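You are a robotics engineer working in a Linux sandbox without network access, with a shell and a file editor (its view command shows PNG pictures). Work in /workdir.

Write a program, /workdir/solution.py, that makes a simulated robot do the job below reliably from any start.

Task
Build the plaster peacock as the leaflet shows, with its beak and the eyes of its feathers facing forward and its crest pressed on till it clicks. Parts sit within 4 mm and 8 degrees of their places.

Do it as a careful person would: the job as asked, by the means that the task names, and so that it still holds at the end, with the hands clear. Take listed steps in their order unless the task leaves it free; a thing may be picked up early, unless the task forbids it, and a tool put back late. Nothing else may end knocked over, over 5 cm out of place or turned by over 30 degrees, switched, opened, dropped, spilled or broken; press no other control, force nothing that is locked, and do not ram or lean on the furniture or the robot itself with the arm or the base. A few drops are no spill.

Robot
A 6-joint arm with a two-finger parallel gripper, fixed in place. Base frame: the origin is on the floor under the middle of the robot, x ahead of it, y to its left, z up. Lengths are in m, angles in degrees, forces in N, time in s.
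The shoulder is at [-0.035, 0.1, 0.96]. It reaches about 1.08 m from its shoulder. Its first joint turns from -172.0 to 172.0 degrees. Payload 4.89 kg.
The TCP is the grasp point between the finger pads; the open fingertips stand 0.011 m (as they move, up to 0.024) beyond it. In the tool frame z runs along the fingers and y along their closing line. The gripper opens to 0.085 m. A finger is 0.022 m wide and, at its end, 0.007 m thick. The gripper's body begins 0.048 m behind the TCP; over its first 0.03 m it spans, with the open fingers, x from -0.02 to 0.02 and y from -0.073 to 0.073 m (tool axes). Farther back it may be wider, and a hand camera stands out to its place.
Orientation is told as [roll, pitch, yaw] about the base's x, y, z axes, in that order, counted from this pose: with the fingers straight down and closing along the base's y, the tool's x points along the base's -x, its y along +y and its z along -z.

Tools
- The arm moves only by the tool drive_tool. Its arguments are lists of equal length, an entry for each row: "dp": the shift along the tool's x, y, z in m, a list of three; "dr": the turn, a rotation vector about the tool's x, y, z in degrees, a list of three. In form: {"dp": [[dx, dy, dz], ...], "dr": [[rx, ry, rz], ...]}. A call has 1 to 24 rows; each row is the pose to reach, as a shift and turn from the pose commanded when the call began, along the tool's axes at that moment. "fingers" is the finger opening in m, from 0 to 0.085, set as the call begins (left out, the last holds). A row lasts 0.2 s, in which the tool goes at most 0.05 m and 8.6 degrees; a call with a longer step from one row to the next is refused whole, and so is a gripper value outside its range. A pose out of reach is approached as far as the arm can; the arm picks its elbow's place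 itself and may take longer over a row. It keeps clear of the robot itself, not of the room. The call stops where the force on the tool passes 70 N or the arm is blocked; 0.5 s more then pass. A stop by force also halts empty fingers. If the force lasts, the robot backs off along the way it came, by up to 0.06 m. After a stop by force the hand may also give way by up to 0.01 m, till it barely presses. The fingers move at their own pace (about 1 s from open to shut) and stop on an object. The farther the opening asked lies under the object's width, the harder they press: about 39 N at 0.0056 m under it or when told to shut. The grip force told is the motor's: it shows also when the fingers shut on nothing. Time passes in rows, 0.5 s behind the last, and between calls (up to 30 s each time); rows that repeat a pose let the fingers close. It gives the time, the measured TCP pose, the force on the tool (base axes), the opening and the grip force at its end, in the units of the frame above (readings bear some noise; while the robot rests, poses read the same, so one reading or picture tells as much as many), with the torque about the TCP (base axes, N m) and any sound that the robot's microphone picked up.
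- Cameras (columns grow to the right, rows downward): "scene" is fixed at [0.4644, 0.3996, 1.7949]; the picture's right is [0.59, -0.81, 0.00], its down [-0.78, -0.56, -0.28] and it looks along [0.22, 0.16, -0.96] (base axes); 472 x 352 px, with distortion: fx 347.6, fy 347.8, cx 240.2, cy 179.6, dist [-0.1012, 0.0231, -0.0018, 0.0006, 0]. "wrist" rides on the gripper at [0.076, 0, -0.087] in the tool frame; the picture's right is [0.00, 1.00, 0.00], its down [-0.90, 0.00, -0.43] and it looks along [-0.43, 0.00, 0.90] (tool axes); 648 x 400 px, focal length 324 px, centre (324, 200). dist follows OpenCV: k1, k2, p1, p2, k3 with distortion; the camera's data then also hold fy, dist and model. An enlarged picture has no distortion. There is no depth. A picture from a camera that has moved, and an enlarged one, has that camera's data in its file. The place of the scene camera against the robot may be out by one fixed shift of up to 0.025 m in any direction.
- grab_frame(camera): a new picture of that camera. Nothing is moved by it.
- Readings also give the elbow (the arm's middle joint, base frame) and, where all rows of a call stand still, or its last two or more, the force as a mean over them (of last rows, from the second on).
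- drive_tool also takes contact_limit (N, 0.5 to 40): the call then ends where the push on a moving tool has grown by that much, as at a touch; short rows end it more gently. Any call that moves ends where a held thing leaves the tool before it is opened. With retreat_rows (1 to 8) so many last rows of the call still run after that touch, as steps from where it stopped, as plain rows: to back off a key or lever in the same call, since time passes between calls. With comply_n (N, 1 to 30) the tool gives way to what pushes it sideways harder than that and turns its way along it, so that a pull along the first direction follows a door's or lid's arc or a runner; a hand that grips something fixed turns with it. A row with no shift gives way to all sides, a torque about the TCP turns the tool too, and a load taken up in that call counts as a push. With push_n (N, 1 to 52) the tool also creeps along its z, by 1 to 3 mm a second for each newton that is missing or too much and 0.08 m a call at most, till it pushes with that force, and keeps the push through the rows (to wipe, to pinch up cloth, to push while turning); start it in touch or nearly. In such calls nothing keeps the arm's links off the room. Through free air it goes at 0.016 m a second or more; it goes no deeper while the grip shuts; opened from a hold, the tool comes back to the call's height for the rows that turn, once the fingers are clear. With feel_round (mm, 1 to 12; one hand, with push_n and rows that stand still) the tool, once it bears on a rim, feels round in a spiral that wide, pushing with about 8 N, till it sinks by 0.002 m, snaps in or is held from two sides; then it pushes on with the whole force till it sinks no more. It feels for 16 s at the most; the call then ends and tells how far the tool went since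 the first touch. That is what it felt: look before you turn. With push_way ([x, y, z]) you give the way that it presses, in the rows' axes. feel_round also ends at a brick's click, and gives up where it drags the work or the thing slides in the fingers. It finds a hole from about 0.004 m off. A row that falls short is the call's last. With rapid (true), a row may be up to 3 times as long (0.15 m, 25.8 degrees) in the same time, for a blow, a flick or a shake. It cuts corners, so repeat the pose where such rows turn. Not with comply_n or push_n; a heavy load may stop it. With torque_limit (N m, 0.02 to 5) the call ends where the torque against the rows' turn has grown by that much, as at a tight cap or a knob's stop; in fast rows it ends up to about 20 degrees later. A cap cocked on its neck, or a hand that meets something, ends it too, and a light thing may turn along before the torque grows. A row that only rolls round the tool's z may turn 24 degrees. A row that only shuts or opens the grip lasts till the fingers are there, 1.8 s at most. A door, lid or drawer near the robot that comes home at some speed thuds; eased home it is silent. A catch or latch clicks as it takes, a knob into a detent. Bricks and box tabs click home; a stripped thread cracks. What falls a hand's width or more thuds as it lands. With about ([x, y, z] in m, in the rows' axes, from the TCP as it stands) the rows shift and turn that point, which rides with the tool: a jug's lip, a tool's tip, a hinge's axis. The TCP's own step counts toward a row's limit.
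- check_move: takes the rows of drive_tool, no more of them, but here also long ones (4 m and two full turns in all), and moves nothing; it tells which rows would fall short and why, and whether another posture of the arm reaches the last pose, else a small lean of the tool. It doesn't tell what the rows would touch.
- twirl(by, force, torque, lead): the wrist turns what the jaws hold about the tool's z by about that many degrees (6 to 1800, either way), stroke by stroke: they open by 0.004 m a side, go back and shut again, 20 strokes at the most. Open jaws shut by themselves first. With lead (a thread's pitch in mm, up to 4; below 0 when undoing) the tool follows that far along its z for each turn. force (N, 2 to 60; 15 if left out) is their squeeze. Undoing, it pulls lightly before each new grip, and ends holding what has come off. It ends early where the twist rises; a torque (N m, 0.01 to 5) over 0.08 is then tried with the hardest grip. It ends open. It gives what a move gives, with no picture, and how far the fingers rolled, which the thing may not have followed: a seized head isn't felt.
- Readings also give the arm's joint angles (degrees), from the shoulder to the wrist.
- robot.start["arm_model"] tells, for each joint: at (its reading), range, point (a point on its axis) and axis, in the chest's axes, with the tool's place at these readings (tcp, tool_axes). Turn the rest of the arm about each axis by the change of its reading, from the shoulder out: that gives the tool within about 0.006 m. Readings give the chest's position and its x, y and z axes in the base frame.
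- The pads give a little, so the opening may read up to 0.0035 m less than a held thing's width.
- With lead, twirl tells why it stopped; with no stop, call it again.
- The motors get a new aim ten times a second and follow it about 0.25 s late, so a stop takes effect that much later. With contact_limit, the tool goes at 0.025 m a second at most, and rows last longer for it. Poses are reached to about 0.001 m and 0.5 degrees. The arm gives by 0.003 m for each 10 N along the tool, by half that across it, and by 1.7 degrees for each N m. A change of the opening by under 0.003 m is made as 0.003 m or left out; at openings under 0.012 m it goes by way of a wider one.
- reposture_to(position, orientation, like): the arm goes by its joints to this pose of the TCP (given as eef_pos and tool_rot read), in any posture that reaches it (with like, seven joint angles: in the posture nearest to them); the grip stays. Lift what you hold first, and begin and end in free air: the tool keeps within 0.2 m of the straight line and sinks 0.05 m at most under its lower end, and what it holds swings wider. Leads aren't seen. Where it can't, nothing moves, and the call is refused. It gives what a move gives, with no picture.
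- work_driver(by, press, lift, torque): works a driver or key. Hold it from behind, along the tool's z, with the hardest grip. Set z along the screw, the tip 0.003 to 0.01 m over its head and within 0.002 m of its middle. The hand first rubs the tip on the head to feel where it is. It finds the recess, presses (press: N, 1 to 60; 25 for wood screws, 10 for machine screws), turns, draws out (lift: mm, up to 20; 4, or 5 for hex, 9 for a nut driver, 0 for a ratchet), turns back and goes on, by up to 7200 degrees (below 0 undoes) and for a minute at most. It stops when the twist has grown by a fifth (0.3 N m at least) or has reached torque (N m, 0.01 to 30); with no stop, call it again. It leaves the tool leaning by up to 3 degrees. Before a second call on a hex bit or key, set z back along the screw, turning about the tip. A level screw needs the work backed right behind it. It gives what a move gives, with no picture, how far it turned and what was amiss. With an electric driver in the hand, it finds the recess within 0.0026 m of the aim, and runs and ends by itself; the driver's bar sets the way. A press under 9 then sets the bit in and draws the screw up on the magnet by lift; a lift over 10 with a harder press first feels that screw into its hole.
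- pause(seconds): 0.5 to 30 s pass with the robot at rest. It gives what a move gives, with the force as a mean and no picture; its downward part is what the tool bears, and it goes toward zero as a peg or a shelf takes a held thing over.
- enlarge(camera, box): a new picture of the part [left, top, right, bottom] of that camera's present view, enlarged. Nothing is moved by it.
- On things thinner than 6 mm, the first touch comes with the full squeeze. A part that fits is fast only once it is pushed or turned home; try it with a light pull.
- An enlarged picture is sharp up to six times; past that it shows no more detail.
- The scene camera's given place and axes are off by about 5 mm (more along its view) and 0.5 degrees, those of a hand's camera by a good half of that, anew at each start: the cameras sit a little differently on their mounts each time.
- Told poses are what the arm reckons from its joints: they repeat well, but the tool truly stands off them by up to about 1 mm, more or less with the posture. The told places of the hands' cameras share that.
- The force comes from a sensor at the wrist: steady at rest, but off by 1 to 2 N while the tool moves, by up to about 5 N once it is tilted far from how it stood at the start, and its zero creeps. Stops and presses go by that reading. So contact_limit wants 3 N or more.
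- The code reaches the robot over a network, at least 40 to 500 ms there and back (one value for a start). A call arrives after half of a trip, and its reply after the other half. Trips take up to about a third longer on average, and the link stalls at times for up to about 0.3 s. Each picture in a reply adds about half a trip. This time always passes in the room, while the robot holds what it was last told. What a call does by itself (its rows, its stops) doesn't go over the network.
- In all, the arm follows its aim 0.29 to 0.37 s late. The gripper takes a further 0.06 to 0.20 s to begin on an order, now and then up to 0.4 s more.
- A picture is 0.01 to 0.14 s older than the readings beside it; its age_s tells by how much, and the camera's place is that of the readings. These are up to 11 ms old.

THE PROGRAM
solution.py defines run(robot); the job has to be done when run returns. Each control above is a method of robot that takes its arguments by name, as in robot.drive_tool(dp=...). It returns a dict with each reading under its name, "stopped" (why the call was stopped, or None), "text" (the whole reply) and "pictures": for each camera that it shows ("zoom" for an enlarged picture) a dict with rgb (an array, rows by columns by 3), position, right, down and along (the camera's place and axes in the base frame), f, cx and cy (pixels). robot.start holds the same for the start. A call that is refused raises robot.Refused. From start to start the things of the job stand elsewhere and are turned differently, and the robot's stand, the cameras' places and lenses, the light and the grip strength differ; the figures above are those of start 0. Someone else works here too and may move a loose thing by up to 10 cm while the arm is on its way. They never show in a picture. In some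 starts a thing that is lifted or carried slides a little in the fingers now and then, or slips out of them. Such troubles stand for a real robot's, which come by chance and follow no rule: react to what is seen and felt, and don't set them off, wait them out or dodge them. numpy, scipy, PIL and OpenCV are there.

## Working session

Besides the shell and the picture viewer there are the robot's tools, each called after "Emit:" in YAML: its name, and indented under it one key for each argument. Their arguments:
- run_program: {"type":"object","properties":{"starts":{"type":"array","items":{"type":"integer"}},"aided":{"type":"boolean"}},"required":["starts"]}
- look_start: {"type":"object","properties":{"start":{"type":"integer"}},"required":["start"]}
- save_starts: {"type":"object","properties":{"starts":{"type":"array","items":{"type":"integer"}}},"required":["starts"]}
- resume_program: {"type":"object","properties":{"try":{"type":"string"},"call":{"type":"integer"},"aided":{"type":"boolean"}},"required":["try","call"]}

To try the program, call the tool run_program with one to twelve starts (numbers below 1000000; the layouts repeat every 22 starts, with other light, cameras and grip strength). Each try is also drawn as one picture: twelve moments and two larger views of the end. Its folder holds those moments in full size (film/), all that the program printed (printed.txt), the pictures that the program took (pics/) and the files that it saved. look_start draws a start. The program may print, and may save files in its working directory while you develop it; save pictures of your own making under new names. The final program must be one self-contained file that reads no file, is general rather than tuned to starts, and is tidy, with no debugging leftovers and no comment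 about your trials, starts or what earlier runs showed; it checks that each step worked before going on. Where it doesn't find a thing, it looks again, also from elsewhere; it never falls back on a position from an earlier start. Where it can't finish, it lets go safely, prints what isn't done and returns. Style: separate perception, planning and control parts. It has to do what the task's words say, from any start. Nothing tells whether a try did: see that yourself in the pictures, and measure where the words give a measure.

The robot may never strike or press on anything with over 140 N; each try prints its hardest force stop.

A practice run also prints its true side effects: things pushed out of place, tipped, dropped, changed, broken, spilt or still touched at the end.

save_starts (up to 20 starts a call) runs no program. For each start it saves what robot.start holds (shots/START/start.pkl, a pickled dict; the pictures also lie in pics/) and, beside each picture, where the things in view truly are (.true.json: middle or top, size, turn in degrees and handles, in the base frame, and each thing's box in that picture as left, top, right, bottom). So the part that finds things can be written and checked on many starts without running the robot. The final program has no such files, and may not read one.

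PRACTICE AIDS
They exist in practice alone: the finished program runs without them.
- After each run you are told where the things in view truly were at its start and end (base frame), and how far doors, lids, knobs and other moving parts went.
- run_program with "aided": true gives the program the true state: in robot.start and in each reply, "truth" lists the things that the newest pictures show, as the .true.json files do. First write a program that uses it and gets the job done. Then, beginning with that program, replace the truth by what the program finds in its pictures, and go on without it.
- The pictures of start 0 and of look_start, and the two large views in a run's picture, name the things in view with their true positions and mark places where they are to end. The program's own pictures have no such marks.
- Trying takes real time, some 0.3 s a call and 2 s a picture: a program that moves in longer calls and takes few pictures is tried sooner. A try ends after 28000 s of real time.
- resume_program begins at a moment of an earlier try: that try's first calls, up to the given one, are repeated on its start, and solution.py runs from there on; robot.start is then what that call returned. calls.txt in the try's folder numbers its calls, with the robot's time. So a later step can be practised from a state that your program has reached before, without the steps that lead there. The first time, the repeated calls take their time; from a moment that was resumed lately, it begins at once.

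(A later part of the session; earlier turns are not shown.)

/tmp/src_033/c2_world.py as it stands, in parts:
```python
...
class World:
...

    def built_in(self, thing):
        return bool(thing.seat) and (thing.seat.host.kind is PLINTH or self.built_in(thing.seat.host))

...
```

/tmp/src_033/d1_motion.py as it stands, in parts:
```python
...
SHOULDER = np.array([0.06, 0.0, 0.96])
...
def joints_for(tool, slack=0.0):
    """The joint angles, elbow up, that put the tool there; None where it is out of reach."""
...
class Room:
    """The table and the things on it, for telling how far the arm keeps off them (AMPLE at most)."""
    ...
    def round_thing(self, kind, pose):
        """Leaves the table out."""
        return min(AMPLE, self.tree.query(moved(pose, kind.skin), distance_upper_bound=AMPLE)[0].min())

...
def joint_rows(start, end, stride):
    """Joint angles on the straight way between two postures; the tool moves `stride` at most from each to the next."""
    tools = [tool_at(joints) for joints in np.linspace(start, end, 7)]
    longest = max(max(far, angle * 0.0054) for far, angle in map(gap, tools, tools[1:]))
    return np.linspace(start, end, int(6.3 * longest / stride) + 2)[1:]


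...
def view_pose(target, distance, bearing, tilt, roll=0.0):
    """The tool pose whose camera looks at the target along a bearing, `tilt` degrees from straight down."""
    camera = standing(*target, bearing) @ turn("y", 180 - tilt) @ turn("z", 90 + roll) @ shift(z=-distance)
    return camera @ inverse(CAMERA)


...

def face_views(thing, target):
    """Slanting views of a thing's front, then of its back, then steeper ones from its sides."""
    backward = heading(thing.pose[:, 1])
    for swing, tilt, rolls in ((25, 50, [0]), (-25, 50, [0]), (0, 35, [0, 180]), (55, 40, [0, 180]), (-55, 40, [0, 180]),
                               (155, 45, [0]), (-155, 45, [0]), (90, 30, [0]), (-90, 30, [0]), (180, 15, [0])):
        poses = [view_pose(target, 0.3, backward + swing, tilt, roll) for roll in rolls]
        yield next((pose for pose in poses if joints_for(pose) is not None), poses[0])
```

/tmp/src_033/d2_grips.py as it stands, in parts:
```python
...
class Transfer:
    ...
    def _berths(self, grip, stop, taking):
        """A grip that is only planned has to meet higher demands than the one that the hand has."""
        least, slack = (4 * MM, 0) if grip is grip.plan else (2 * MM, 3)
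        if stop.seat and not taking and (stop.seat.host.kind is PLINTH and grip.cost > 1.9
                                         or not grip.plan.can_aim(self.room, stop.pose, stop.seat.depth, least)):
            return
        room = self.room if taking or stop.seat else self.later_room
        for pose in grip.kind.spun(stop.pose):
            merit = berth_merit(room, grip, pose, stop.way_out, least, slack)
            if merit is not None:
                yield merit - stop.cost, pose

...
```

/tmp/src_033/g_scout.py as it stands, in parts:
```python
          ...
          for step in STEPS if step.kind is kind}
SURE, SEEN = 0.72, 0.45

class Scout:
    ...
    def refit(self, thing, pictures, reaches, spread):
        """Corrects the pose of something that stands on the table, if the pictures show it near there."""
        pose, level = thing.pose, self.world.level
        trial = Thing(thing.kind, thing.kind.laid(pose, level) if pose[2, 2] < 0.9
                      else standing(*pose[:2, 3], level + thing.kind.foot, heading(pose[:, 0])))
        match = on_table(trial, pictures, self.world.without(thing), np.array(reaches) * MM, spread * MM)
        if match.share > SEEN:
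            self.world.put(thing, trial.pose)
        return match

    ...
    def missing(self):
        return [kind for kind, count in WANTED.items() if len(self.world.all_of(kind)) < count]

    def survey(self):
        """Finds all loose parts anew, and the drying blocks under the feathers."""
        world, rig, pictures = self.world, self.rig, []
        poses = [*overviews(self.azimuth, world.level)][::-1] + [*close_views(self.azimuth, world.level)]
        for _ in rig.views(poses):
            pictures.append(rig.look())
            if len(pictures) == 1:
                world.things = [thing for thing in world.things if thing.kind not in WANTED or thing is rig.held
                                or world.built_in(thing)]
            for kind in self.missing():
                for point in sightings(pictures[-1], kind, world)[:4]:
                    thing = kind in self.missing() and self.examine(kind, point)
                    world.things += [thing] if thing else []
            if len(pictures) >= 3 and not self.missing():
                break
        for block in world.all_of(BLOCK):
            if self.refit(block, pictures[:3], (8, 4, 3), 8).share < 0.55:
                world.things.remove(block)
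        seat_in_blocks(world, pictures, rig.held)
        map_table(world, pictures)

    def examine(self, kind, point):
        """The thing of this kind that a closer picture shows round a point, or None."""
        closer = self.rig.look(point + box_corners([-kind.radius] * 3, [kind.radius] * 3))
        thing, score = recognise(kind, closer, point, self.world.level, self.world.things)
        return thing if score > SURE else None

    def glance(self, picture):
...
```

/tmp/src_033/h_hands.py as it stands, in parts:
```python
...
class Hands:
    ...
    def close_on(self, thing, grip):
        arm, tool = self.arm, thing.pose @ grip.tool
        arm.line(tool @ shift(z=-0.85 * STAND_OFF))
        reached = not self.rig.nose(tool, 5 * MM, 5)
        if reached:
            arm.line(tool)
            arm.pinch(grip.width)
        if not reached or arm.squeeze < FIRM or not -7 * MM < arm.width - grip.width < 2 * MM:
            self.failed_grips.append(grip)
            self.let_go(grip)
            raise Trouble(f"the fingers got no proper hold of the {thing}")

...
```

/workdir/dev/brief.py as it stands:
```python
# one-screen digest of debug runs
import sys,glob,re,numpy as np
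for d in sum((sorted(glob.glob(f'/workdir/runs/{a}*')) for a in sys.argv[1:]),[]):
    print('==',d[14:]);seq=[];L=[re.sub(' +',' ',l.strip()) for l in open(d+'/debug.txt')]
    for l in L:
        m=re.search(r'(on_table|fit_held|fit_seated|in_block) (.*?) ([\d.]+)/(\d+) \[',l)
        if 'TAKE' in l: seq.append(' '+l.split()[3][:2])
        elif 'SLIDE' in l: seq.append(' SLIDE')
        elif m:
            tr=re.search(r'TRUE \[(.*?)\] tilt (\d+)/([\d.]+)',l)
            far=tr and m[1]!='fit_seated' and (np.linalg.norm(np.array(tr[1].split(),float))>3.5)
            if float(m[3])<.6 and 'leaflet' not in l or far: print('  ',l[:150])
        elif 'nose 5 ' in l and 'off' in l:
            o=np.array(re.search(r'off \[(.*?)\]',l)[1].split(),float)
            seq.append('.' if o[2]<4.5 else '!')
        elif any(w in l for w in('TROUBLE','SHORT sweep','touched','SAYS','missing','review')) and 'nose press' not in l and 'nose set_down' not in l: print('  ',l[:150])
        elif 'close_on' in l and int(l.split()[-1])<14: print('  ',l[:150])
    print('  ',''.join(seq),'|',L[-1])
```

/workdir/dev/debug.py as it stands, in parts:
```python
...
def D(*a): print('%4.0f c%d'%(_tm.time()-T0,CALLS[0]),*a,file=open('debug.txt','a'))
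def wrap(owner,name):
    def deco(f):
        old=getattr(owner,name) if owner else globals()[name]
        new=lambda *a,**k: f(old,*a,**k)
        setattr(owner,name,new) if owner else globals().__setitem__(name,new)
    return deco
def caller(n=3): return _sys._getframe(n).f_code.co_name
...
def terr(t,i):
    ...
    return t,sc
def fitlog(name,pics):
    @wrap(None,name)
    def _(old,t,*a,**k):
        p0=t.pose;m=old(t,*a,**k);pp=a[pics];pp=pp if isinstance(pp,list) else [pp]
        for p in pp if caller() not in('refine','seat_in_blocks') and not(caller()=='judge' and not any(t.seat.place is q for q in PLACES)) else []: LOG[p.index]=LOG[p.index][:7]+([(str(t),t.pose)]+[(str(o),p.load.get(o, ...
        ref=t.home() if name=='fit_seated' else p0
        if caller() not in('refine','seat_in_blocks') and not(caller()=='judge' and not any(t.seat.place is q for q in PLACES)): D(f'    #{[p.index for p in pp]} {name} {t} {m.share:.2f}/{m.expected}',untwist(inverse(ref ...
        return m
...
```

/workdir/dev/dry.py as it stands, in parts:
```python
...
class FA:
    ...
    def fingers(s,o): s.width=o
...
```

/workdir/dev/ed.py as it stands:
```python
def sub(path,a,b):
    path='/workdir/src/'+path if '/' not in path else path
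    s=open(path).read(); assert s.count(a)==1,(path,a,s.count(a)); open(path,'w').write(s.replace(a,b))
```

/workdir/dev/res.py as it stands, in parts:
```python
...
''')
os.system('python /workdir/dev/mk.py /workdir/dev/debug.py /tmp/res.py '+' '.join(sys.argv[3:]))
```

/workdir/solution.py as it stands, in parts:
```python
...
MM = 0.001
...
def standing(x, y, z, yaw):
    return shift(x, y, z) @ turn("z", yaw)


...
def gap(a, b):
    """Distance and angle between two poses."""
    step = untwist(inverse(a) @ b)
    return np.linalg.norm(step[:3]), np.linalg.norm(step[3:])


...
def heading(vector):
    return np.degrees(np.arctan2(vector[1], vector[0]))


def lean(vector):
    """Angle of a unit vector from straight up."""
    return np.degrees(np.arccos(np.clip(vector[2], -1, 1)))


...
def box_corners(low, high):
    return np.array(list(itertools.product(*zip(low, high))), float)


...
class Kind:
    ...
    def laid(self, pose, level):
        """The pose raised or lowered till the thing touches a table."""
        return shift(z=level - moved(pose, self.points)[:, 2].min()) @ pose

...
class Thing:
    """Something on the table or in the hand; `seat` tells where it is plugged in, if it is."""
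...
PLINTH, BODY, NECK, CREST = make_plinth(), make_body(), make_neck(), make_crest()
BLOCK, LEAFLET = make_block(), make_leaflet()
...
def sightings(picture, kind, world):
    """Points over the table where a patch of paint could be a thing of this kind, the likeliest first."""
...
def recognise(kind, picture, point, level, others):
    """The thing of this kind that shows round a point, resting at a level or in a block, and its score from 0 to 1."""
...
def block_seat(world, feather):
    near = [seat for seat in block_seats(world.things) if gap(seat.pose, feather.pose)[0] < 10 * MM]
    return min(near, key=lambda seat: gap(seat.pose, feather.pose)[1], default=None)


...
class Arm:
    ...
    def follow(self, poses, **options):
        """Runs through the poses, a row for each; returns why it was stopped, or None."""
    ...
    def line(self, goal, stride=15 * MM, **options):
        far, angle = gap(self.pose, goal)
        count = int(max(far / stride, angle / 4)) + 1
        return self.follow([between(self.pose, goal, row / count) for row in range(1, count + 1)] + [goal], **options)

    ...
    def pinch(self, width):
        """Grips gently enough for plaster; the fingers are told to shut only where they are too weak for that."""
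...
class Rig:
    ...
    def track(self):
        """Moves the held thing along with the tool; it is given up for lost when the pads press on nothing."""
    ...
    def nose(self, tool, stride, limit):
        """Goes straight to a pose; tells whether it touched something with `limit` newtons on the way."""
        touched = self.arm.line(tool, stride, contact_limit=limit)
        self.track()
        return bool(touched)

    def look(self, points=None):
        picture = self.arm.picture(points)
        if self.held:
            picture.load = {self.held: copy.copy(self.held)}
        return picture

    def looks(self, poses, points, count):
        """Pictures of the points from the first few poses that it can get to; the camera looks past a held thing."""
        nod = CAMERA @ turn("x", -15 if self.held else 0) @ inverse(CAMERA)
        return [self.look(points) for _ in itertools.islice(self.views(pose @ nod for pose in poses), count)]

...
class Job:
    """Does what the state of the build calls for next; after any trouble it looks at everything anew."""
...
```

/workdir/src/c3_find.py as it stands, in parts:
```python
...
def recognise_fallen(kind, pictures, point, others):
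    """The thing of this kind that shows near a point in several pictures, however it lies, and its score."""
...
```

View /workdir/m0.png

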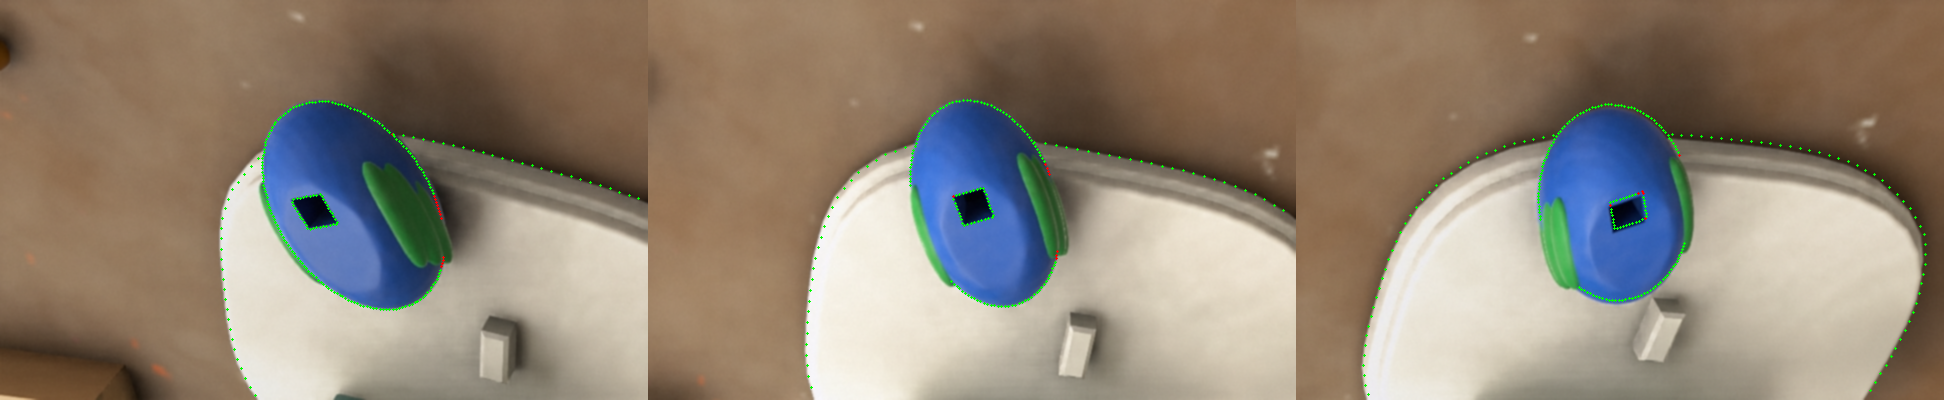

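```bash
cd /workdir; python - <<'E'
exec(open('/workdir/dev/ed.py').read())
sub('c2_world.py','''    def built_in(self, thing):''','''    def stands(self, thing):
        """Whether a thing is upright on the table."""
        return lean(thing.pose[:3, 2]) < 5 and abs(thing.pose[2, 3] - self.level - thing.kind.foot) < 6 * MM

    def built_in(self, thing):''')
sub('g_scout.py','''        """Corrects the pose of something that stands on the table, if the pictures show it near there."""
        pose, level = thing.pose, self.world.level
        trial = Thing(thing.kind, thing.kind.laid(pose, level) if pose[2, 2] < 0.9
                      else standing(*pose[:2, 3], level + thing.kind.foot, heading(pose[:, 0])))
''','''        """Corrects the pose of something loose, if the pictures show it near there."""
        trial = Thing(thing.kind, thing.pose)
        if self.world.stands(thing):
            trial.pose = standing(*thing.pose[:2, 3], self.world.level + thing.kind.foot, heading(thing.pose[:, 0]))
''')
sub('g_scout.py','''        world, rig, pictures = self.world, self.rig, []
''','''        world, rig, pictures, puzzles, visited = self.world, self.rig, [], [], []
''')
sub('g_scout.py','''                    thing = kind in self.missing() and self.examine(kind, point)
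                    world.things += [thing] if thing else []
            if len(pictures) >= 3 and not self.missing():
                break
''','''                    thing = kind in self.missing() and self.examine(kind, point)
                    world.things += [thing] if thing else []
                    puzzles += [] if thing else [(kind, point, pictures[-1])]
            while len(pictures) >= 3 and puzzles:
                kind, point, picture = puzzles.pop(0)
                if (kind in self.missing() and any(math.dist(point, other) < 0.01 for other in sightings(picture, kind, world))
                        and sum(other is kind and math.dist(point, there) < 0.06 for other, there in visited) < 2):
                    visited.append((kind, point))
                    world.things += filter(None, [self.go_round(kind, point, len(visited))])
            if len(pictures) >= 3 and not self.missing():
                break
''')
sub('g_scout.py','''        """The thing of this kind that a closer picture shows round a point, or None."""
        closer = self.rig.look(point + box_corners([-kind.radius] * 3, [kind.radius] * 3))
        thing, score = recognise(kind, closer, point, self.world.level, self.world.things)
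        return thing if score > SURE else None
''','''        """The thing of this kind that a closer picture shows round a point, resting by itself; or None."""
        world = self.world
        closer = self.rig.look(point + box_corners([-kind.radius] * 3, [kind.radius] * 3))
        thing, score = recognise(kind, closer, point, world.level, world.things)
        bearers = [other for other in world.things if other.kind is PLINTH or other.kind is BLOCK and not block_seat(world, thing)]
        return thing if score > SURE and Room(bearers, world.level).round_thing(kind, thing.pose) > 4 * MM else None

    def go_round(self, kind, point, turn_number):
        """The thing of this kind that pictures from several sides show near a point, however it lies; or None."""
        window = point + box_corners([-kind.radius - 0.02] * 3, [kind.radius + 0.03] * 3)
        pictures = self.rig.looks(side_views(point, 25 * (turn_number % 2)), window, 3)
        if len(pictures) < 2:
            return None
        thing, score = recognise_fallen(kind, pictures, point, self.world.things)
        return thing if score > FAIR else None
''')
sub('g_scout.py','SURE, SEEN = 0.72, 0.45','SURE, FAIR, SEEN = 0.72, 0.62, 0.45')
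sub('d1_motion.py','''def face_views(''','''def side_views(target, offset):
    """Steep views of a point from all round."""
    for swing, tilt in ((-75, 25), (75, 25), (0, 25), (180, 12), (-45, 40), (45, 40), (0, 50)):
        poses = [view_pose(target, 0.33, heading(target - SHOULDER) + swing + offset, tilt, roll) for roll in (0, 180)]
        yield next((pose for pose in poses if joints_for(pose) is not None), poses[0])


def face_views(''')
sub('d2_grips.py','''        """A grip that is only planned has to meet higher demands than the one that the hand has."""
        least, slack = (4 * MM, 0) if grip is grip.plan else (2 * MM, 3)
''','''        """The grip that the hand has, and one on a fallen thing, may come nearer to other things than the rest."""
        least, slack = (4 * MM, 0) if grip is grip.plan else (2 * MM, 3)
        if taking and not stop.seat and not self.world.stands(self.thing):
            least = MM
''')
sub('h_hands.py','''        reached = not self.rig.nose(tool, 5 * MM, 5)
        if reached:
            arm.line(tool)
            arm.pinch(grip.width)
''','''        if not self.rig.nose(tool, 5 * MM, 5):
            arm.line(tool)
        reached = gap(arm.pose, tool)[0] < 3 * MM
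        if reached:
            arm.pinch(grip.width)
''')
E
cat > dev/drops.py <<'E'

# lets things fall on purpose while they are carried
Job.MOST_TROUBLES=16
_rng=[];_dropped={};_armed=[0]
@wrap(Hands,'put')
def _(old,s,seats,k):
    if not _rng: _rng.append(np.random.default_rng(int(abs(s.arm.pose[0,3])*1e7)%100000))
    t=s.rig.held;name=t.kind.name
    _armed[0]=_dropped.get(name,0)<(3 if name=='feather' else 1) and _rng[0].random()<(.4 if name=='feather' else .8)
    old(s,seats,k)
@wrap(Arm,'sweep')
def _(old,s,postures):
    rig=RIGS[0]
    if not(_armed[0] and rig.held): return old(s,postures)
    _armed[0]=0;P=[joints_for(s.pose,30),*postures];rows=[joint_rows(a,b,36*MM) for a,b in zip(P,P[1:])]
    ix=[(i,j) for i,r in enumerate(rows) for j in range(len(r))];i,j=ix[_rng[0].integers(len(ix))]
    old(s,list(postures[:i])+[rows[i][j]])
    _dropped[rig.held.kind.name]=_dropped.get(rig.held.kind.name,0)+1;rig.track()
    D('TROUBLE (test) DROP',rig.held,rig.held.middle*1e3,'up %.2f'%rig.held.pose[2,2])
    s.fingers(s.width+10*MM);s.follow([s.pose]*4)
E
python - <<'E'
s=open('/workdir/dev/debug.py').read()
s=s.replace("def fitlog(","""@wrap(None,'recognise_fallen')
def _(old,kind,pictures,point,others):
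    t,sc=old(kind,pictures,point,others)
    for p in pictures: LOG[p.index]=LOG[p.index][:7]+([(str(t),t.pose)]+LOG[p.index][7],)+LOG[p.index][8:]
    D(f'  #{[p.index for p in pictures]} FALLEN {t} {sc:.2f} from {point*1e3} at {t.middle*1e3} yaw {heading(t.pose[:,0]):.0f} up {t.pose[2,:3]}',terr(t,pictures[-1].index))
    return t,sc
def fitlog(""")
s=s.replace("caller() not in('refine','seat_in_blocks')","caller() not in('refine','seat_in_blocks')")
open('/workdir/dev/debug.py','w').write(s)
s=open('/workdir/dev/brief.py').read()
s=s.replace("'missing','review')","'missing','review','FALLEN')").replace("print('  ',l[:150])\n        elif 'close_on'","print('  ',l[:190])\n        elif 'close_on'")
open('/workdir/dev/brief.py','w').write(s)
E
cat dev/mk.py; python dev/mk.py dev/debug.py dev/drops.py; python -c "import ast;ast.parse(open('solution.py').read())"; cat dev/dry.py | head -60
```

```text
import sys,glob
src=''.join(open(f).read() for f in sorted(glob.glob('/workdir/src/*.py'))+sys.argv[1:])
open('/workdir/solution.py','w').write(src)
exec(open('/workdir/dev/t8.py').read())
from multiprocessing import Pool
class FA:
    def __init__(s): s.pose=next(overviews(50,.74));s.width=WIDEST;s.squeeze=20;s.len=0
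    def fingers(s,o): s.width=o
    def sweep(s,ps):
        for p in ps: s.pose=tool_at(p)
class FH:
    def __init__(s,rig,out): s.rig=rig;s.w=rig.world;s.failed_grips=[];s.out=out
    def take(s,t,seats,kf):
        p=Transfer(s.w,t,seats,kf).pick()
        if not p: raise NoWay('take '+str(t))
        t.pose=p.pose;r=s.rig;r.go(t.pose@p.grip.tool@shift(z=-STAND_OFF),p.grip.opening)
        r.arm.pose=rigid(position=Stop(t.pose,t.seat).way_out)@t.pose@p.grip.tool;r.held,r.grip,t.seat=t,p.grip,None;r.arm.width=p.grip.width;r.track()
        s.out.append(f'{str(t)[:2]}{p.grip.cost:.1f}')
    def put(s,seats,kf):
        r=s.rig;t=r.held;st=Transfer(s.w,t,seats,kf).drop(r.grip)
        if not st: raise NoWay('put '+str(t))
        r.go(rigid(position=st.way_out)@st.pose@r.grip.tool);t.pose=st.pose;t.seat=st.seat;r.held=None
        r.arm.pose=st.pose@r.grip.tool@shift(z=-STAND_OFF);r.arm.width=r.grip.opening
        if not st.seat or st.seat.host.kind is BLOCK: s.out.append('REST')
    def slide_plinth(s,g,poses):
        r=s.rig;r.go(poses[0]@g.tool@shift(z=-STAND_OFF),g.opening);s.w.put(s.w.one_of(PLINTH),poses[-1]);r.arm.pose=poses[-1]@g.tool@shift(z=-STAND_OFF);s.out.append('SLIDE%.0f'%heading(poses[-1][:,0]))
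def dry(w):
    out=[];j=Job.__new__(Job);j.rig=Rig.__new__(Rig);j.rig.arm=FA();j.rig.world=j.world=w;j.rig.held=j.rig.grip=None
    j.hands=FH(j.rig,out);j.site_ready=False;j.clearing=None;j.fumbles=0;t0=time.process_time()
    try:
        for n in range(70):
            if not w.open_steps(): break
            j.advance(w.open_steps()[0])
        out.append('views %d'%len(list(j.rig.views(face_views(w.one_of(PLINTH),moved(w.one_of(PLINTH).pose,(0,.02,.11)))))) if not w.open_steps() else 'LOOP')
    except Trouble as e: out.append(f'FAIL {e}')
    return f'{time.process_time()-t0:.0f}s '+' '.join(out)
def one(s):
    log,REC,w=load(s)
    seat_in_blocks(w,[as_picture(l) for l in log if l[0]=='survey'])
    return f'{s} '+dry(w)
if __name__=='__main__' and 'dry' in sys.argv[0]:
  [grips_of(k) for k in (GREEN,YELLOW,PINK,PURPLE,BODY,NECK,CREST,PLINTH)];[len(seat_grips(i)) for i in range(10)]
  with Pool(2) as P:
    for r in P.imap(one,[int(a) for a in sys.argv[1:]] or range(22)): print(r,flush=True)
```

Emit:
run_program:
  starts: [233,235,236,237,239,240,241,245]
  aided: true

```text
start 233: the program ran to its end; ended at 1146 s after 661 calls; force stops 0; side effects: none; picture: runs/034_start233/film.png
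truly, at the start (base frame, m): peacock plinth middle [0.504, 0.593, 0.788], turned 53.0 degrees; peacock body middle [0.245, 0.672, 0.761], turned 18.0 degrees; peacock neck middle [0.75, 0.269, 0.784], turned -110.0 degrees; green tail feather middle [0.328, 0.76, 0.81], turned -66.0 degrees; yellow tail feather middle [0.672, 0.394, 0.81], turned -21.0 degrees; pink tail feather middle [0.279, 0.87, 0.81], turned -66.0 degrees; purple tail feather middle [0.728, 0.373, 0.81], turned -21.0 degrees; pink tail feather middle [0.616, 0.416, 0.81], turned -21.0 degrees; yellow tail feather middle [0.352, 0.705, 0.81], turned -66.0 degrees; green tail feather middle [0.304, 0.815, 0.81], turned -66.0 degrees; peacock crest middle [0.902, 0.508, 0.749], turned 162.0 degrees
truly, at the end (base frame, m): peacock plinth middle [0.534, 0.621, 0.788], turned 111.0 degrees; peacock body middle [0.245, 0.672, 0.761], turned 18.0 degrees; peacock neck middle [0.75, 0.269, 0.784], turned -110.0 degrees; green tail feather middle [0.407, 0.74, 0.768], turned -144.0 degrees; yellow tail feather middle [0.672, 0.394, 0.81], turned -21.0 degrees; pink tail feather middle [0.279, 0.869, 0.81], turned -66.0 degrees; purple tail feather middle [0.728, 0.373, 0.81], turned -21.0 degrees; pink tail feather middle [0.616, 0.416, 0.81], turned -21.0 degrees; yellow tail feather middle [0.352, 0.705, 0.81], turned -66.0 degrees; green tail feather middle [0.526, 0.526, 0.821], turned 111.0 degrees; peacock crest middle [0.902, 0.508, 0.749], turned 162.0 degrees
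Trouble: the green feather has slipped out of the fingers.
Trouble: there is no way to bring the green feather to its place.
Trouble: there is no way to bring the green feather to its place.
Trouble: there is no way to bring the green feather to its place.
Trouble: there is no way to bring the green feather to its place.
Trouble: there is no way to bring the green feather to its place.
Trouble: there is no way to bring the green feather to its place.
Trouble: there is no way to bring the green feather to its place.
Trouble: there is no way to bring the green feather to its place.
Trouble: there is no way to bring the green feather to its place.
Trouble: there is no way to bring the green feather to its place.
Trouble: there is no way to bring the green feather to its place.
Trouble: there is no way to bring the green feather to its place.
Trouble: there is no way to bring the green feather to its place.
Trouble: there is no way to bring the green feather to its place.
Trouble: there is no way to bring the green feather to its place.
Trouble: there is no way to bring the green feather to its place.
Not done: green feather, yellow feather, pink feather, purple feather, body, neck, crest.

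start 235: the program ran to its end; ended at 880 s after 549 calls; force stops 0; side effects: none; picture: runs/034_start235/film.png
truly, at the start (base frame, m): peacock plinth middle [0.519, 0.586, 0.788], turned 70.0 degrees; peacock body middle [0.612, 0.397, 0.761], turned -13.0 degrees; peacock neck middle [0.562, 0.32, 0.784], turned -84.0 degrees; green tail feather middle [0.277, 0.698, 0.81], turned -78.0 degrees; yellow tail feather middle [0.753, 0.416, 0.81], turned -40.0 degrees; pink tail feather middle [0.251, 0.815, 0.81], turned -78.0 degrees; purple tail feather middle [0.8, 0.378, 0.81], turned -40.0 degrees; pink tail feather middle [0.707, 0.454, 0.81], turned -40.0 degrees; yellow tail feather middle [0.29, 0.639, 0.81], turned -78.0 degrees; green tail feather middle [0.264, 0.756, 0.81], turned -78.0 degrees; peacock crest middle [0.632, 0.265, 0.749], turned -85.0 degrees
truly, at the end (base frame, m): peacock plinth middle [0.49, 0.557, 0.788], turned 90.0 degrees; peacock body middle [0.612, 0.397, 0.761], turned -13.0 degrees; peacock neck middle [0.579, 0.25, 0.752], turned 164.0 degrees; green tail feather middle [0.448, 0.47, 0.821], turned 90.0 degrees; yellow tail feather middle [0.753, 0.416, 0.81], turned -40.0 degrees; pink tail feather middle [0.251, 0.815, 0.81], turned -78.0 degrees; purple tail feather middle [0.8, 0.378, 0.81], turned -40.0 degrees; pink tail feather middle [0.707, 0.454, 0.81], turned -40.0 degrees; yellow tail feather middle [0.29, 0.639, 0.81], turned -78.0 degrees; green tail feather middle [0.503, 0.351, 0.744], turned 81.0 degrees; peacock crest middle [0.632, 0.265, 0.749], turned -85.0 degrees
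Trouble: the green feather has slipped out of the fingers.
Trouble: the green feather has slipped out of the fingers.
Trouble: there is no way to bring the green feather to its place.
Trouble: there is no way to bring the green feather to its place.
Trouble: there is no way to bring the green feather to its place.
Trouble: there is no way to bring the green feather to its place.
Trouble: there is no way to bring the green feather to its place.
Trouble: there is no way to bring the green feather to its place.
Trouble: there is no way to bring the green feather to its place.
Trouble: there is no way to bring the green feather to its place.
Trouble: there is no way to bring the green feather to its place.
Trouble: there is no way to bring the green feather to its place.
Trouble: there is no way to bring the green feather to its place.
Trouble: there is no way to bring the green feather to its place.
Trouble: there is no way to bring the green feather to its place.
Trouble: there is no way to bring the green feather to its place.
Trouble: there is no way to bring the green feather to its place.
Not done: green feather, yellow feather, pink feather, purple feather, body, neck, crest.

start 236: the program ran to its end; ended at 1051 s after 679 calls; force stops 0; side effects: none; picture: runs/034_start236/film.png
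truly, at the start (base frame, m): peacock plinth middle [0.541, 0.62, 0.788], turned 55.0 degrees; peacock body middle [0.253, 0.725, 0.761], turned -165.0 degrees; peacock neck middle [0.828, 0.454, 0.784], turned 36.0 degrees; green tail feather middle [0.373, 0.788, 0.81], turned -32.0 degrees; yellow tail feather middle [0.761, 0.374, 0.81], turned -28.0 degrees; pink tail feather middle [0.271, 0.851, 0.81], turned -32.0 degrees; purple tail feather middle [0.815, 0.346, 0.81], turned -28.0 degrees; pink tail feather middle [0.708, 0.402, 0.81], turned -28.0 degrees; yellow tail feather middle [0.424, 0.757, 0.81], turned -32.0 degrees; green tail feather middle [0.322, 0.82, 0.81], turned -32.0 degrees; peacock crest middle [0.511, 0.413, 0.749], turned -75.0 degrees
truly, at the end (base frame, m): peacock plinth middle [0.51, 0.56, 0.788], turned 94.0 degrees; peacock body middle [0.253, 0.725, 0.761], turned -165.0 degrees; peacock neck middle [0.828, 0.454, 0.784], turned 36.0 degrees; green tail feather middle [0.612, 0.624, 0.744], turned -13.0 degrees; yellow tail feather middle [0.761, 0.374, 0.81], turned -28.0 degrees; pink tail feather middle [0.271, 0.851, 0.81], turned -32.0 degrees; purple tail feather middle [0.814, 0.346, 0.81], turned -28.0 degrees; pink tail feather middle [0.708, 0.402, 0.81], turned -28.0 degrees; yellow tail feather middle [0.424, 0.757, 0.81], turned -32.0 degrees; green tail feather middle [0.477, 0.471, 0.821], turned 94.0 degrees; peacock crest middle [0.81, 0.19, 0.749], turned 159.0 degrees
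Trouble: the green feather has slipped out of the fingers.
Trouble: the crest has slipped out of the fingers.
Trouble: the green feather has slipped out of the fingers.
Trouble: the green feather has slipped out of the fingers.
Trouble: there is no way to bring the green feather to its place.
Trouble: there is no way to bring the green feather to its place.
Trouble: there is no way to bring the green feather to its place.
Trouble: there is no way to bring the green feather to its place.
Trouble: there is no way to bring the green feather to its place.
Trouble: there is no way to bring the green feather to its place.
Trouble: there is no way to bring the green feather to its place.
Trouble: there is no way to bring the green feather to its place.
Trouble: there is no way to bring the green feather to its place.
Trouble: there is no way to bring the green feather to its place.
Trouble: there is no way to bring the green feather to its place.
Trouble: there is no way to bring the green feather to its place.
Trouble: there is no way to bring the green feather to its place.
Not done: green feather, yellow feather, pink feather, purple feather, body, neck, crest.

start 237: the program ran to its end; ended at 895 s after 518 calls; force stops 0; side effects: none; picture: runs/034_start237/film.png
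truly, at the start (base frame, m): peacock plinth middle [0.555, 0.551, 0.788], turned 33.0 degrees; peacock body middle [0.285, 0.698, 0.761], turned 30.0 degrees; peacock neck middle [0.75, 0.522, 0.784], turned -69.0 degrees; green tail feather middle [0.406, 0.788, 0.81], turned -49.0 degrees; yellow tail feather middle [0.737, 0.344, 0.81], turned -64.0 degrees; pink tail feather middle [0.328, 0.879, 0.81], turned -49.0 degrees; purple tail feather middle [0.763, 0.29, 0.81], turned -64.0 degrees; pink tail feather middle [0.711, 0.398, 0.81], turned -64.0 degrees; yellow tail feather middle [0.445, 0.743, 0.81], turned -49.0 degrees; green tail feather middle [0.367, 0.834, 0.81], turned -49.0 degrees; peacock crest middle [0.622, 0.317, 0.749], turned 168.0 degrees
truly, at the end (base frame, m): peacock plinth middle [0.512, 0.506, 0.788], turned 2.0 degrees; peacock body middle [0.285, 0.698, 0.761], turned 30.0 degrees; peacock neck middle [0.75, 0.522, 0.784], turned -69.0 degrees; green tail feather middle [0.707, 0.52, 0.744], turned 53.0 degrees; yellow tail feather middle [0.737, 0.344, 0.81], turned -64.0 degrees; pink tail feather middle [0.328, 0.879, 0.81], turned -49.0 degrees; purple tail feather middle [0.763, 0.29, 0.81], turned -64.0 degrees; pink tail feather middle [0.711, 0.398, 0.81], turned -64.0 degrees; yellow tail feather middle [0.445, 0.743, 0.81], turned -49.0 degrees; green tail feather middle [0.424, 0.543, 0.821], turned 2.0 degrees; peacock crest middle [0.622, 0.317, 0.749], turned 168.0 degrees
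Trouble: the green feather has slipped out of the fingers.
Trouble: there is no way to bring the green feather to its place.
Trouble: there is no way to bring the green feather to its place.
Trouble: there is no way to bring the green feather to its place.
Trouble: there is no way to bring the green feather to its place.
Trouble: there is no way to bring the green feather to its place.
Trouble: there is no way to bring the green feather to its place.
Trouble: there is no way to bring the green feather to its place.
Trouble: there is no way to bring the green feather to its place.
Trouble: there is no way to bring the green feather to its place.
Trouble: there is no way to bring the green feather to its place.
Trouble: there is no way to bring the green feather to its place.
Trouble: there is no way to bring the green feather to its place.
Trouble: there is no way to bring the green feather to its place.
Trouble: there is no way to bring the green feather to its place.
Trouble: there is no way to bring the green feather to its place.
Trouble: there is no way to bring the green feather to its place.
Not done: green feather, yellow feather, pink feather, purple feather, body, neck, crest.

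start 239: the program ran to its end; ended at 752 s after 489 calls; force stops 0; side effects: none; picture: runs/034_start239/film.png
truly, at the start (base frame, m): peacock plinth middle [0.619, 0.511, 0.788], turned -127.0 degrees; peacock body middle [0.507, 0.368, 0.761], turned 3.0 degrees; peacock neck middle [0.393, 0.427, 0.784], turned 3.0 degrees; green tail feather middle [0.392, 0.713, 0.81], turned -62.0 degrees; yellow tail feather middle [0.735, 0.233, 0.81], turned -35.0 degrees; pink tail feather middle [0.335, 0.818, 0.81], turned -62.0 degrees; purple tail feather middle [0.785, 0.199, 0.81], turned -35.0 degrees; pink tail feather middle [0.686, 0.268, 0.81], turned -35.0 degrees; yellow tail feather middle [0.42, 0.66, 0.81], turned -62.0 degrees; green tail feather middle [0.363, 0.765, 0.81], turned -62.0 degrees; peacock crest middle [0.785, 0.51, 0.749], turned -41.0 degrees
truly, at the end (base frame, m): peacock plinth middle [0.559, 0.511, 0.788], turned -176.0 degrees; peacock body middle [0.507, 0.368, 0.761], turned 3.0 degrees; peacock neck middle [0.393, 0.427, 0.784], turned 3.0 degrees; green tail feather middle [0.476, 0.463, 0.821], turned -176.0 degrees; yellow tail feather middle [0.735, 0.233, 0.81], turned -35.0 degrees; pink tail feather middle [0.335, 0.818, 0.81], turned -62.0 degrees; purple tail feather middle [0.785, 0.199, 0.81], turned -35.0 degrees; pink tail feather middle [0.686, 0.268, 0.81], turned -35.0 degrees; yellow tail feather middle [0.416, 0.659, 0.81], turned -62.0 degrees; green tail feather middle [0.506, 0.728, 0.744], turned -144.0 degrees; peacock crest middle [0.785, 0.51, 0.749], turned -41.0 degrees
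Trouble: the green feather has slipped out of the fingers.
Trouble: there is no way to bring the green feather to its place.
Trouble: there is no way to bring the green feather to its place.
Trouble: there is no way to bring the green feather to its place.
Trouble: there is no way to bring the green feather to its place.
Trouble: there is no way to bring the green feather to its place.
Trouble: there is no way to bring the green feather to its place.
Trouble: there is no way to bring the green feather to its place.
Trouble: there is no way to bring the green feather to its place.
Trouble: there is no way to bring the green feather to its place.
Trouble: there is no way to bring the green feather to its place.
Trouble: there is no way to bring the green feather to its place.
Trouble: there is no way to bring the green feather to its place.
Trouble: there is no way to bring the green feather to its place.
Trouble: there is no way to bring the green feather to its place.
Trouble: there is no way to bring the green feather to its place.
Trouble: there is no way to bring the green feather to its place.
Not done: green feather, yellow feather, pink feather, purple feather, body, neck, crest.

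start 240: the program ran to its end; ended at 1491 s after 795 calls; force stops 0; side effects: none; picture: runs/034_start240/film.png
truly, at the start (base frame, m): peacock plinth middle [0.54, 0.655, 0.788], turned 52.0 degrees; peacock body middle [0.507, 0.849, 0.761], turned -171.0 degrees; peacock neck middle [0.505, 0.48, 0.784], turned -160.0 degrees; green tail feather middle [0.346, 0.827, 0.81], turned -26.0 degrees; yellow tail feather middle [0.761, 0.462, 0.81], turned -45.0 degrees; pink tail feather middle [0.238, 0.88, 0.81], turned -26.0 degrees; purple tail feather middle [0.803, 0.42, 0.81], turned -45.0 degrees; pink tail feather middle [0.718, 0.504, 0.81], turned -45.0 degrees; yellow tail feather middle [0.4, 0.801, 0.81], turned -26.0 degrees; green tail feather middle [0.292, 0.853, 0.81], turned -26.0 degrees; peacock crest middle [0.715, 0.37, 0.749], turned 147.0 degrees
truly, at the end (base frame, m): peacock plinth middle [0.465, 0.613, 0.788], turned 102.0 degrees; peacock body middle [0.507, 0.849, 0.761], turned -171.0 degrees; peacock neck middle [0.505, 0.48, 0.784], turned -160.0 degrees; green tail feather middle [0.442, 0.52, 0.821], turned 102.0 degrees; yellow tail feather middle [0.437, 0.541, 0.848], turned 102.0 degrees; pink tail feather middle [0.257, 0.803, 0.765], turned -12.0 degrees; purple tail feather middle [0.803, 0.42, 0.81], turned -45.0 degrees; pink tail feather middle [0.416, 0.639, 0.866], turned 102.0 degrees; yellow tail feather middle [0.411, 0.668, 0.848], turned 102.0 degrees; green tail feather middle [0.406, 0.689, 0.821], turned 102.0 degrees; peacock crest middle [0.715, 0.37, 0.749], turned 147.0 degrees
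Trouble: the yellow feather has slipped out of the fingers.
Trouble: there is no way to bring the yellow feather to its place.
Trouble: the pink feather has slipped out of the fingers.
Trouble: there is no way to bring the pink feather to its place.
Trouble: there is no way to bring the pink feather to its place.
Trouble: there is no way to bring the pink feather to its place.
Trouble: there is no way to bring the pink feather to its place.
Trouble: there is no way to bring the pink feather to its place.
Trouble: there is no way to bring the pink feather to its place.
Trouble: there is no way to bring the pink feather to its place.
Trouble: there is no way to bring the pink feather to its place.
Trouble: there is no way to bring the pink feather to its place.
Trouble: there is no way to bring the pink feather to its place.
Trouble: there is no way to bring the pink feather to its place.
Trouble: there is no way to bring the pink feather to its place.
Trouble: there is no way to bring the pink feather to its place.
Trouble: there is no way to bring the pink feather to its place.
Not done: pink feather, purple feather, body, neck, crest.

start 241: the program ran to its end; ended at 1220 s after 596 calls; force stops 0; side effects: none; picture: runs/034_start241/film.png
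truly, at the start (base frame, m): peacock plinth middle [0.454, 0.628, 0.788], turned -149.0 degrees; peacock body middle [0.169, 0.762, 0.761], turned -98.0 degrees; peacock neck middle [0.75, 0.268, 0.784], turned -50.0 degrees; green tail feather middle [0.307, 0.835, 0.81], turned -32.0 degrees; yellow tail feather middle [0.717, 0.498, 0.81], turned -32.0 degrees; pink tail feather middle [0.205, 0.898, 0.81], turned -32.0 degrees; purple tail feather middle [0.768, 0.467, 0.81], turned -32.0 degrees; pink tail feather middle [0.666, 0.53, 0.81], turned -32.0 degrees; yellow tail feather middle [0.358, 0.803, 0.81], turned -32.0 degrees; green tail feather middle [0.256, 0.866, 0.81], turned -32.0 degrees; peacock crest middle [0.511, 0.398, 0.749], turned 0.0 degrees; drying block middle [0.692, 0.514, 0.755], turned -32.0 degrees
truly, at the end (base frame, m): peacock plinth middle [0.439, 0.613, 0.788], turned -170.0 degrees; peacock body middle [0.169, 0.762, 0.761], turned -98.0 degrees; peacock neck middle [0.75, 0.268, 0.784], turned -50.0 degrees; green tail feather middle [0.531, 0.588, 0.821], turned -170.0 degrees; yellow tail feather middle [0.382, 0.56, 0.848], turned -169.0 degrees; pink tail feather middle [0.205, 0.898, 0.81], turned -32.0 degrees; purple tail feather middle [0.768, 0.467, 0.81], turned -32.0 degrees; pink tail feather middle [0.666, 0.53, 0.81], turned -32.0 degrees; yellow tail feather middle [0.446, 0.76, 0.744], turned 164.0 degrees; green tail feather middle [0.361, 0.555, 0.821], turned -169.0 degrees; peacock crest middle [0.511, 0.398, 0.749], turned 0.0 degrees
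Trouble: the green feather has slipped out of the fingers.
Trouble: the yellow feather has slipped out of the fingers.
Trouble: there is no way to bring the yellow feather to its place.
Trouble: there is no way to bring the yellow feather to its place.
Trouble: there is no way to bring the yellow feather to its place.
Trouble: there is no way to bring the yellow feather to its place.
Trouble: there is no way to bring the yellow feather to its place.
Trouble: there is no way to bring the yellow feather to its place.
Trouble: there is no way to bring the yellow feather to its place.
Trouble: there is no way to bring the yellow feather to its place.
Trouble: there is no way to bring the yellow feather to its place.
Trouble: there is no way to bring the yellow feather to its place.
Trouble: there is no way to bring the yellow feather to its place.
Trouble: there is no way to bring the yellow feather to its place.
Trouble: there is no way to bring the yellow feather to its place.
Trouble: there is no way to bring the yellow feather to its place.
Trouble: there is no way to bring the yellow feather to its place.
Not done: yellow feather, pink feather, purple feather, body, neck, crest.

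start 245: the program ran to its end; ended at 1933 s after 872 calls; force stops 0; side effects: none; picture: runs/034_start245/film.png
truly, at the start (base frame, m): peacock plinth middle [0.46, 0.601, 0.788], turned -45.0 degrees; peacock body middle [0.435, 0.433, 0.761], turned -113.0 degrees; peacock neck middle [0.572, 0.376, 0.784], turned -83.0 degrees; green tail feather middle [0.353, 0.842, 0.81], turned -20.0 degrees; yellow tail feather middle [0.751, 0.474, 0.81], turned -37.0 degrees; pink tail feather middle [0.24, 0.884, 0.81], turned -20.0 degrees; purple tail feather middle [0.799, 0.438, 0.81], turned -37.0 degrees; pink tail feather middle [0.703, 0.51, 0.81], turned -37.0 degrees; yellow tail feather middle [0.409, 0.822, 0.81], turned -20.0 degrees; green tail feather middle [0.297, 0.863, 0.81], turned -20.0 degrees; peacock crest middle [0.54, 0.427, 0.749], turned -114.0 degrees; drying block middle [0.727, 0.492, 0.755], turned -37.0 degrees
truly, at the end (base frame, m): peacock plinth middle [0.46, 0.601, 0.788], turned -45.0 degrees; peacock body middle [0.435, 0.433, 0.761], turned -113.0 degrees; peacock neck middle [0.572, 0.376, 0.784], turned -83.0 degrees; green tail feather middle [0.551, 0.57, 0.821], turned -45.0 degrees; yellow tail feather middle [0.444, 0.676, 0.848], turned -45.0 degrees; pink tail feather middle [0.284, 0.845, 0.785], turned -30.0 degrees; purple tail feather middle [0.799, 0.438, 0.81], turned -37.0 degrees; pink tail feather middle [0.515, 0.605, 0.866], turned -45.0 degrees; yellow tail feather middle [0.536, 0.584, 0.848], turned -45.0 degrees; green tail feather middle [0.429, 0.692, 0.821], turned -45.0 degrees; peacock crest middle [0.54, 0.427, 0.749], turned -114.0 degrees
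Trouble: the pink feather has slipped out of the fingers.
Trouble: no pink feather is to be seen.
Trouble: no pink feather is to be seen.
Trouble: there is no way to bring the pink feather to its place.
Trouble: there is no way to bring the pink feather to its place.
Trouble: there is no way to bring the pink feather to its place.
Trouble: there is no way to bring the pink feather to its place.
Trouble: no pink feather is to be seen.
Trouble: there is no way to bring the pink feather to its place.
Trouble: there is no way to bring the pink feather to its place.
Trouble: there is no way to bring the pink feather to its place.
Trouble: there is no way to bring the pink feather to its place.
Trouble: there is no way to bring the pink feather to its place.
Trouble: there is no way to bring the pink feather to its place.
Trouble: there is no way to bring the pink feather to its place.
Trouble: no pink feather is to be seen.
Trouble: no pink feather is to be seen.
Not done: pink feather, purple feather, body, neck, crest.
```

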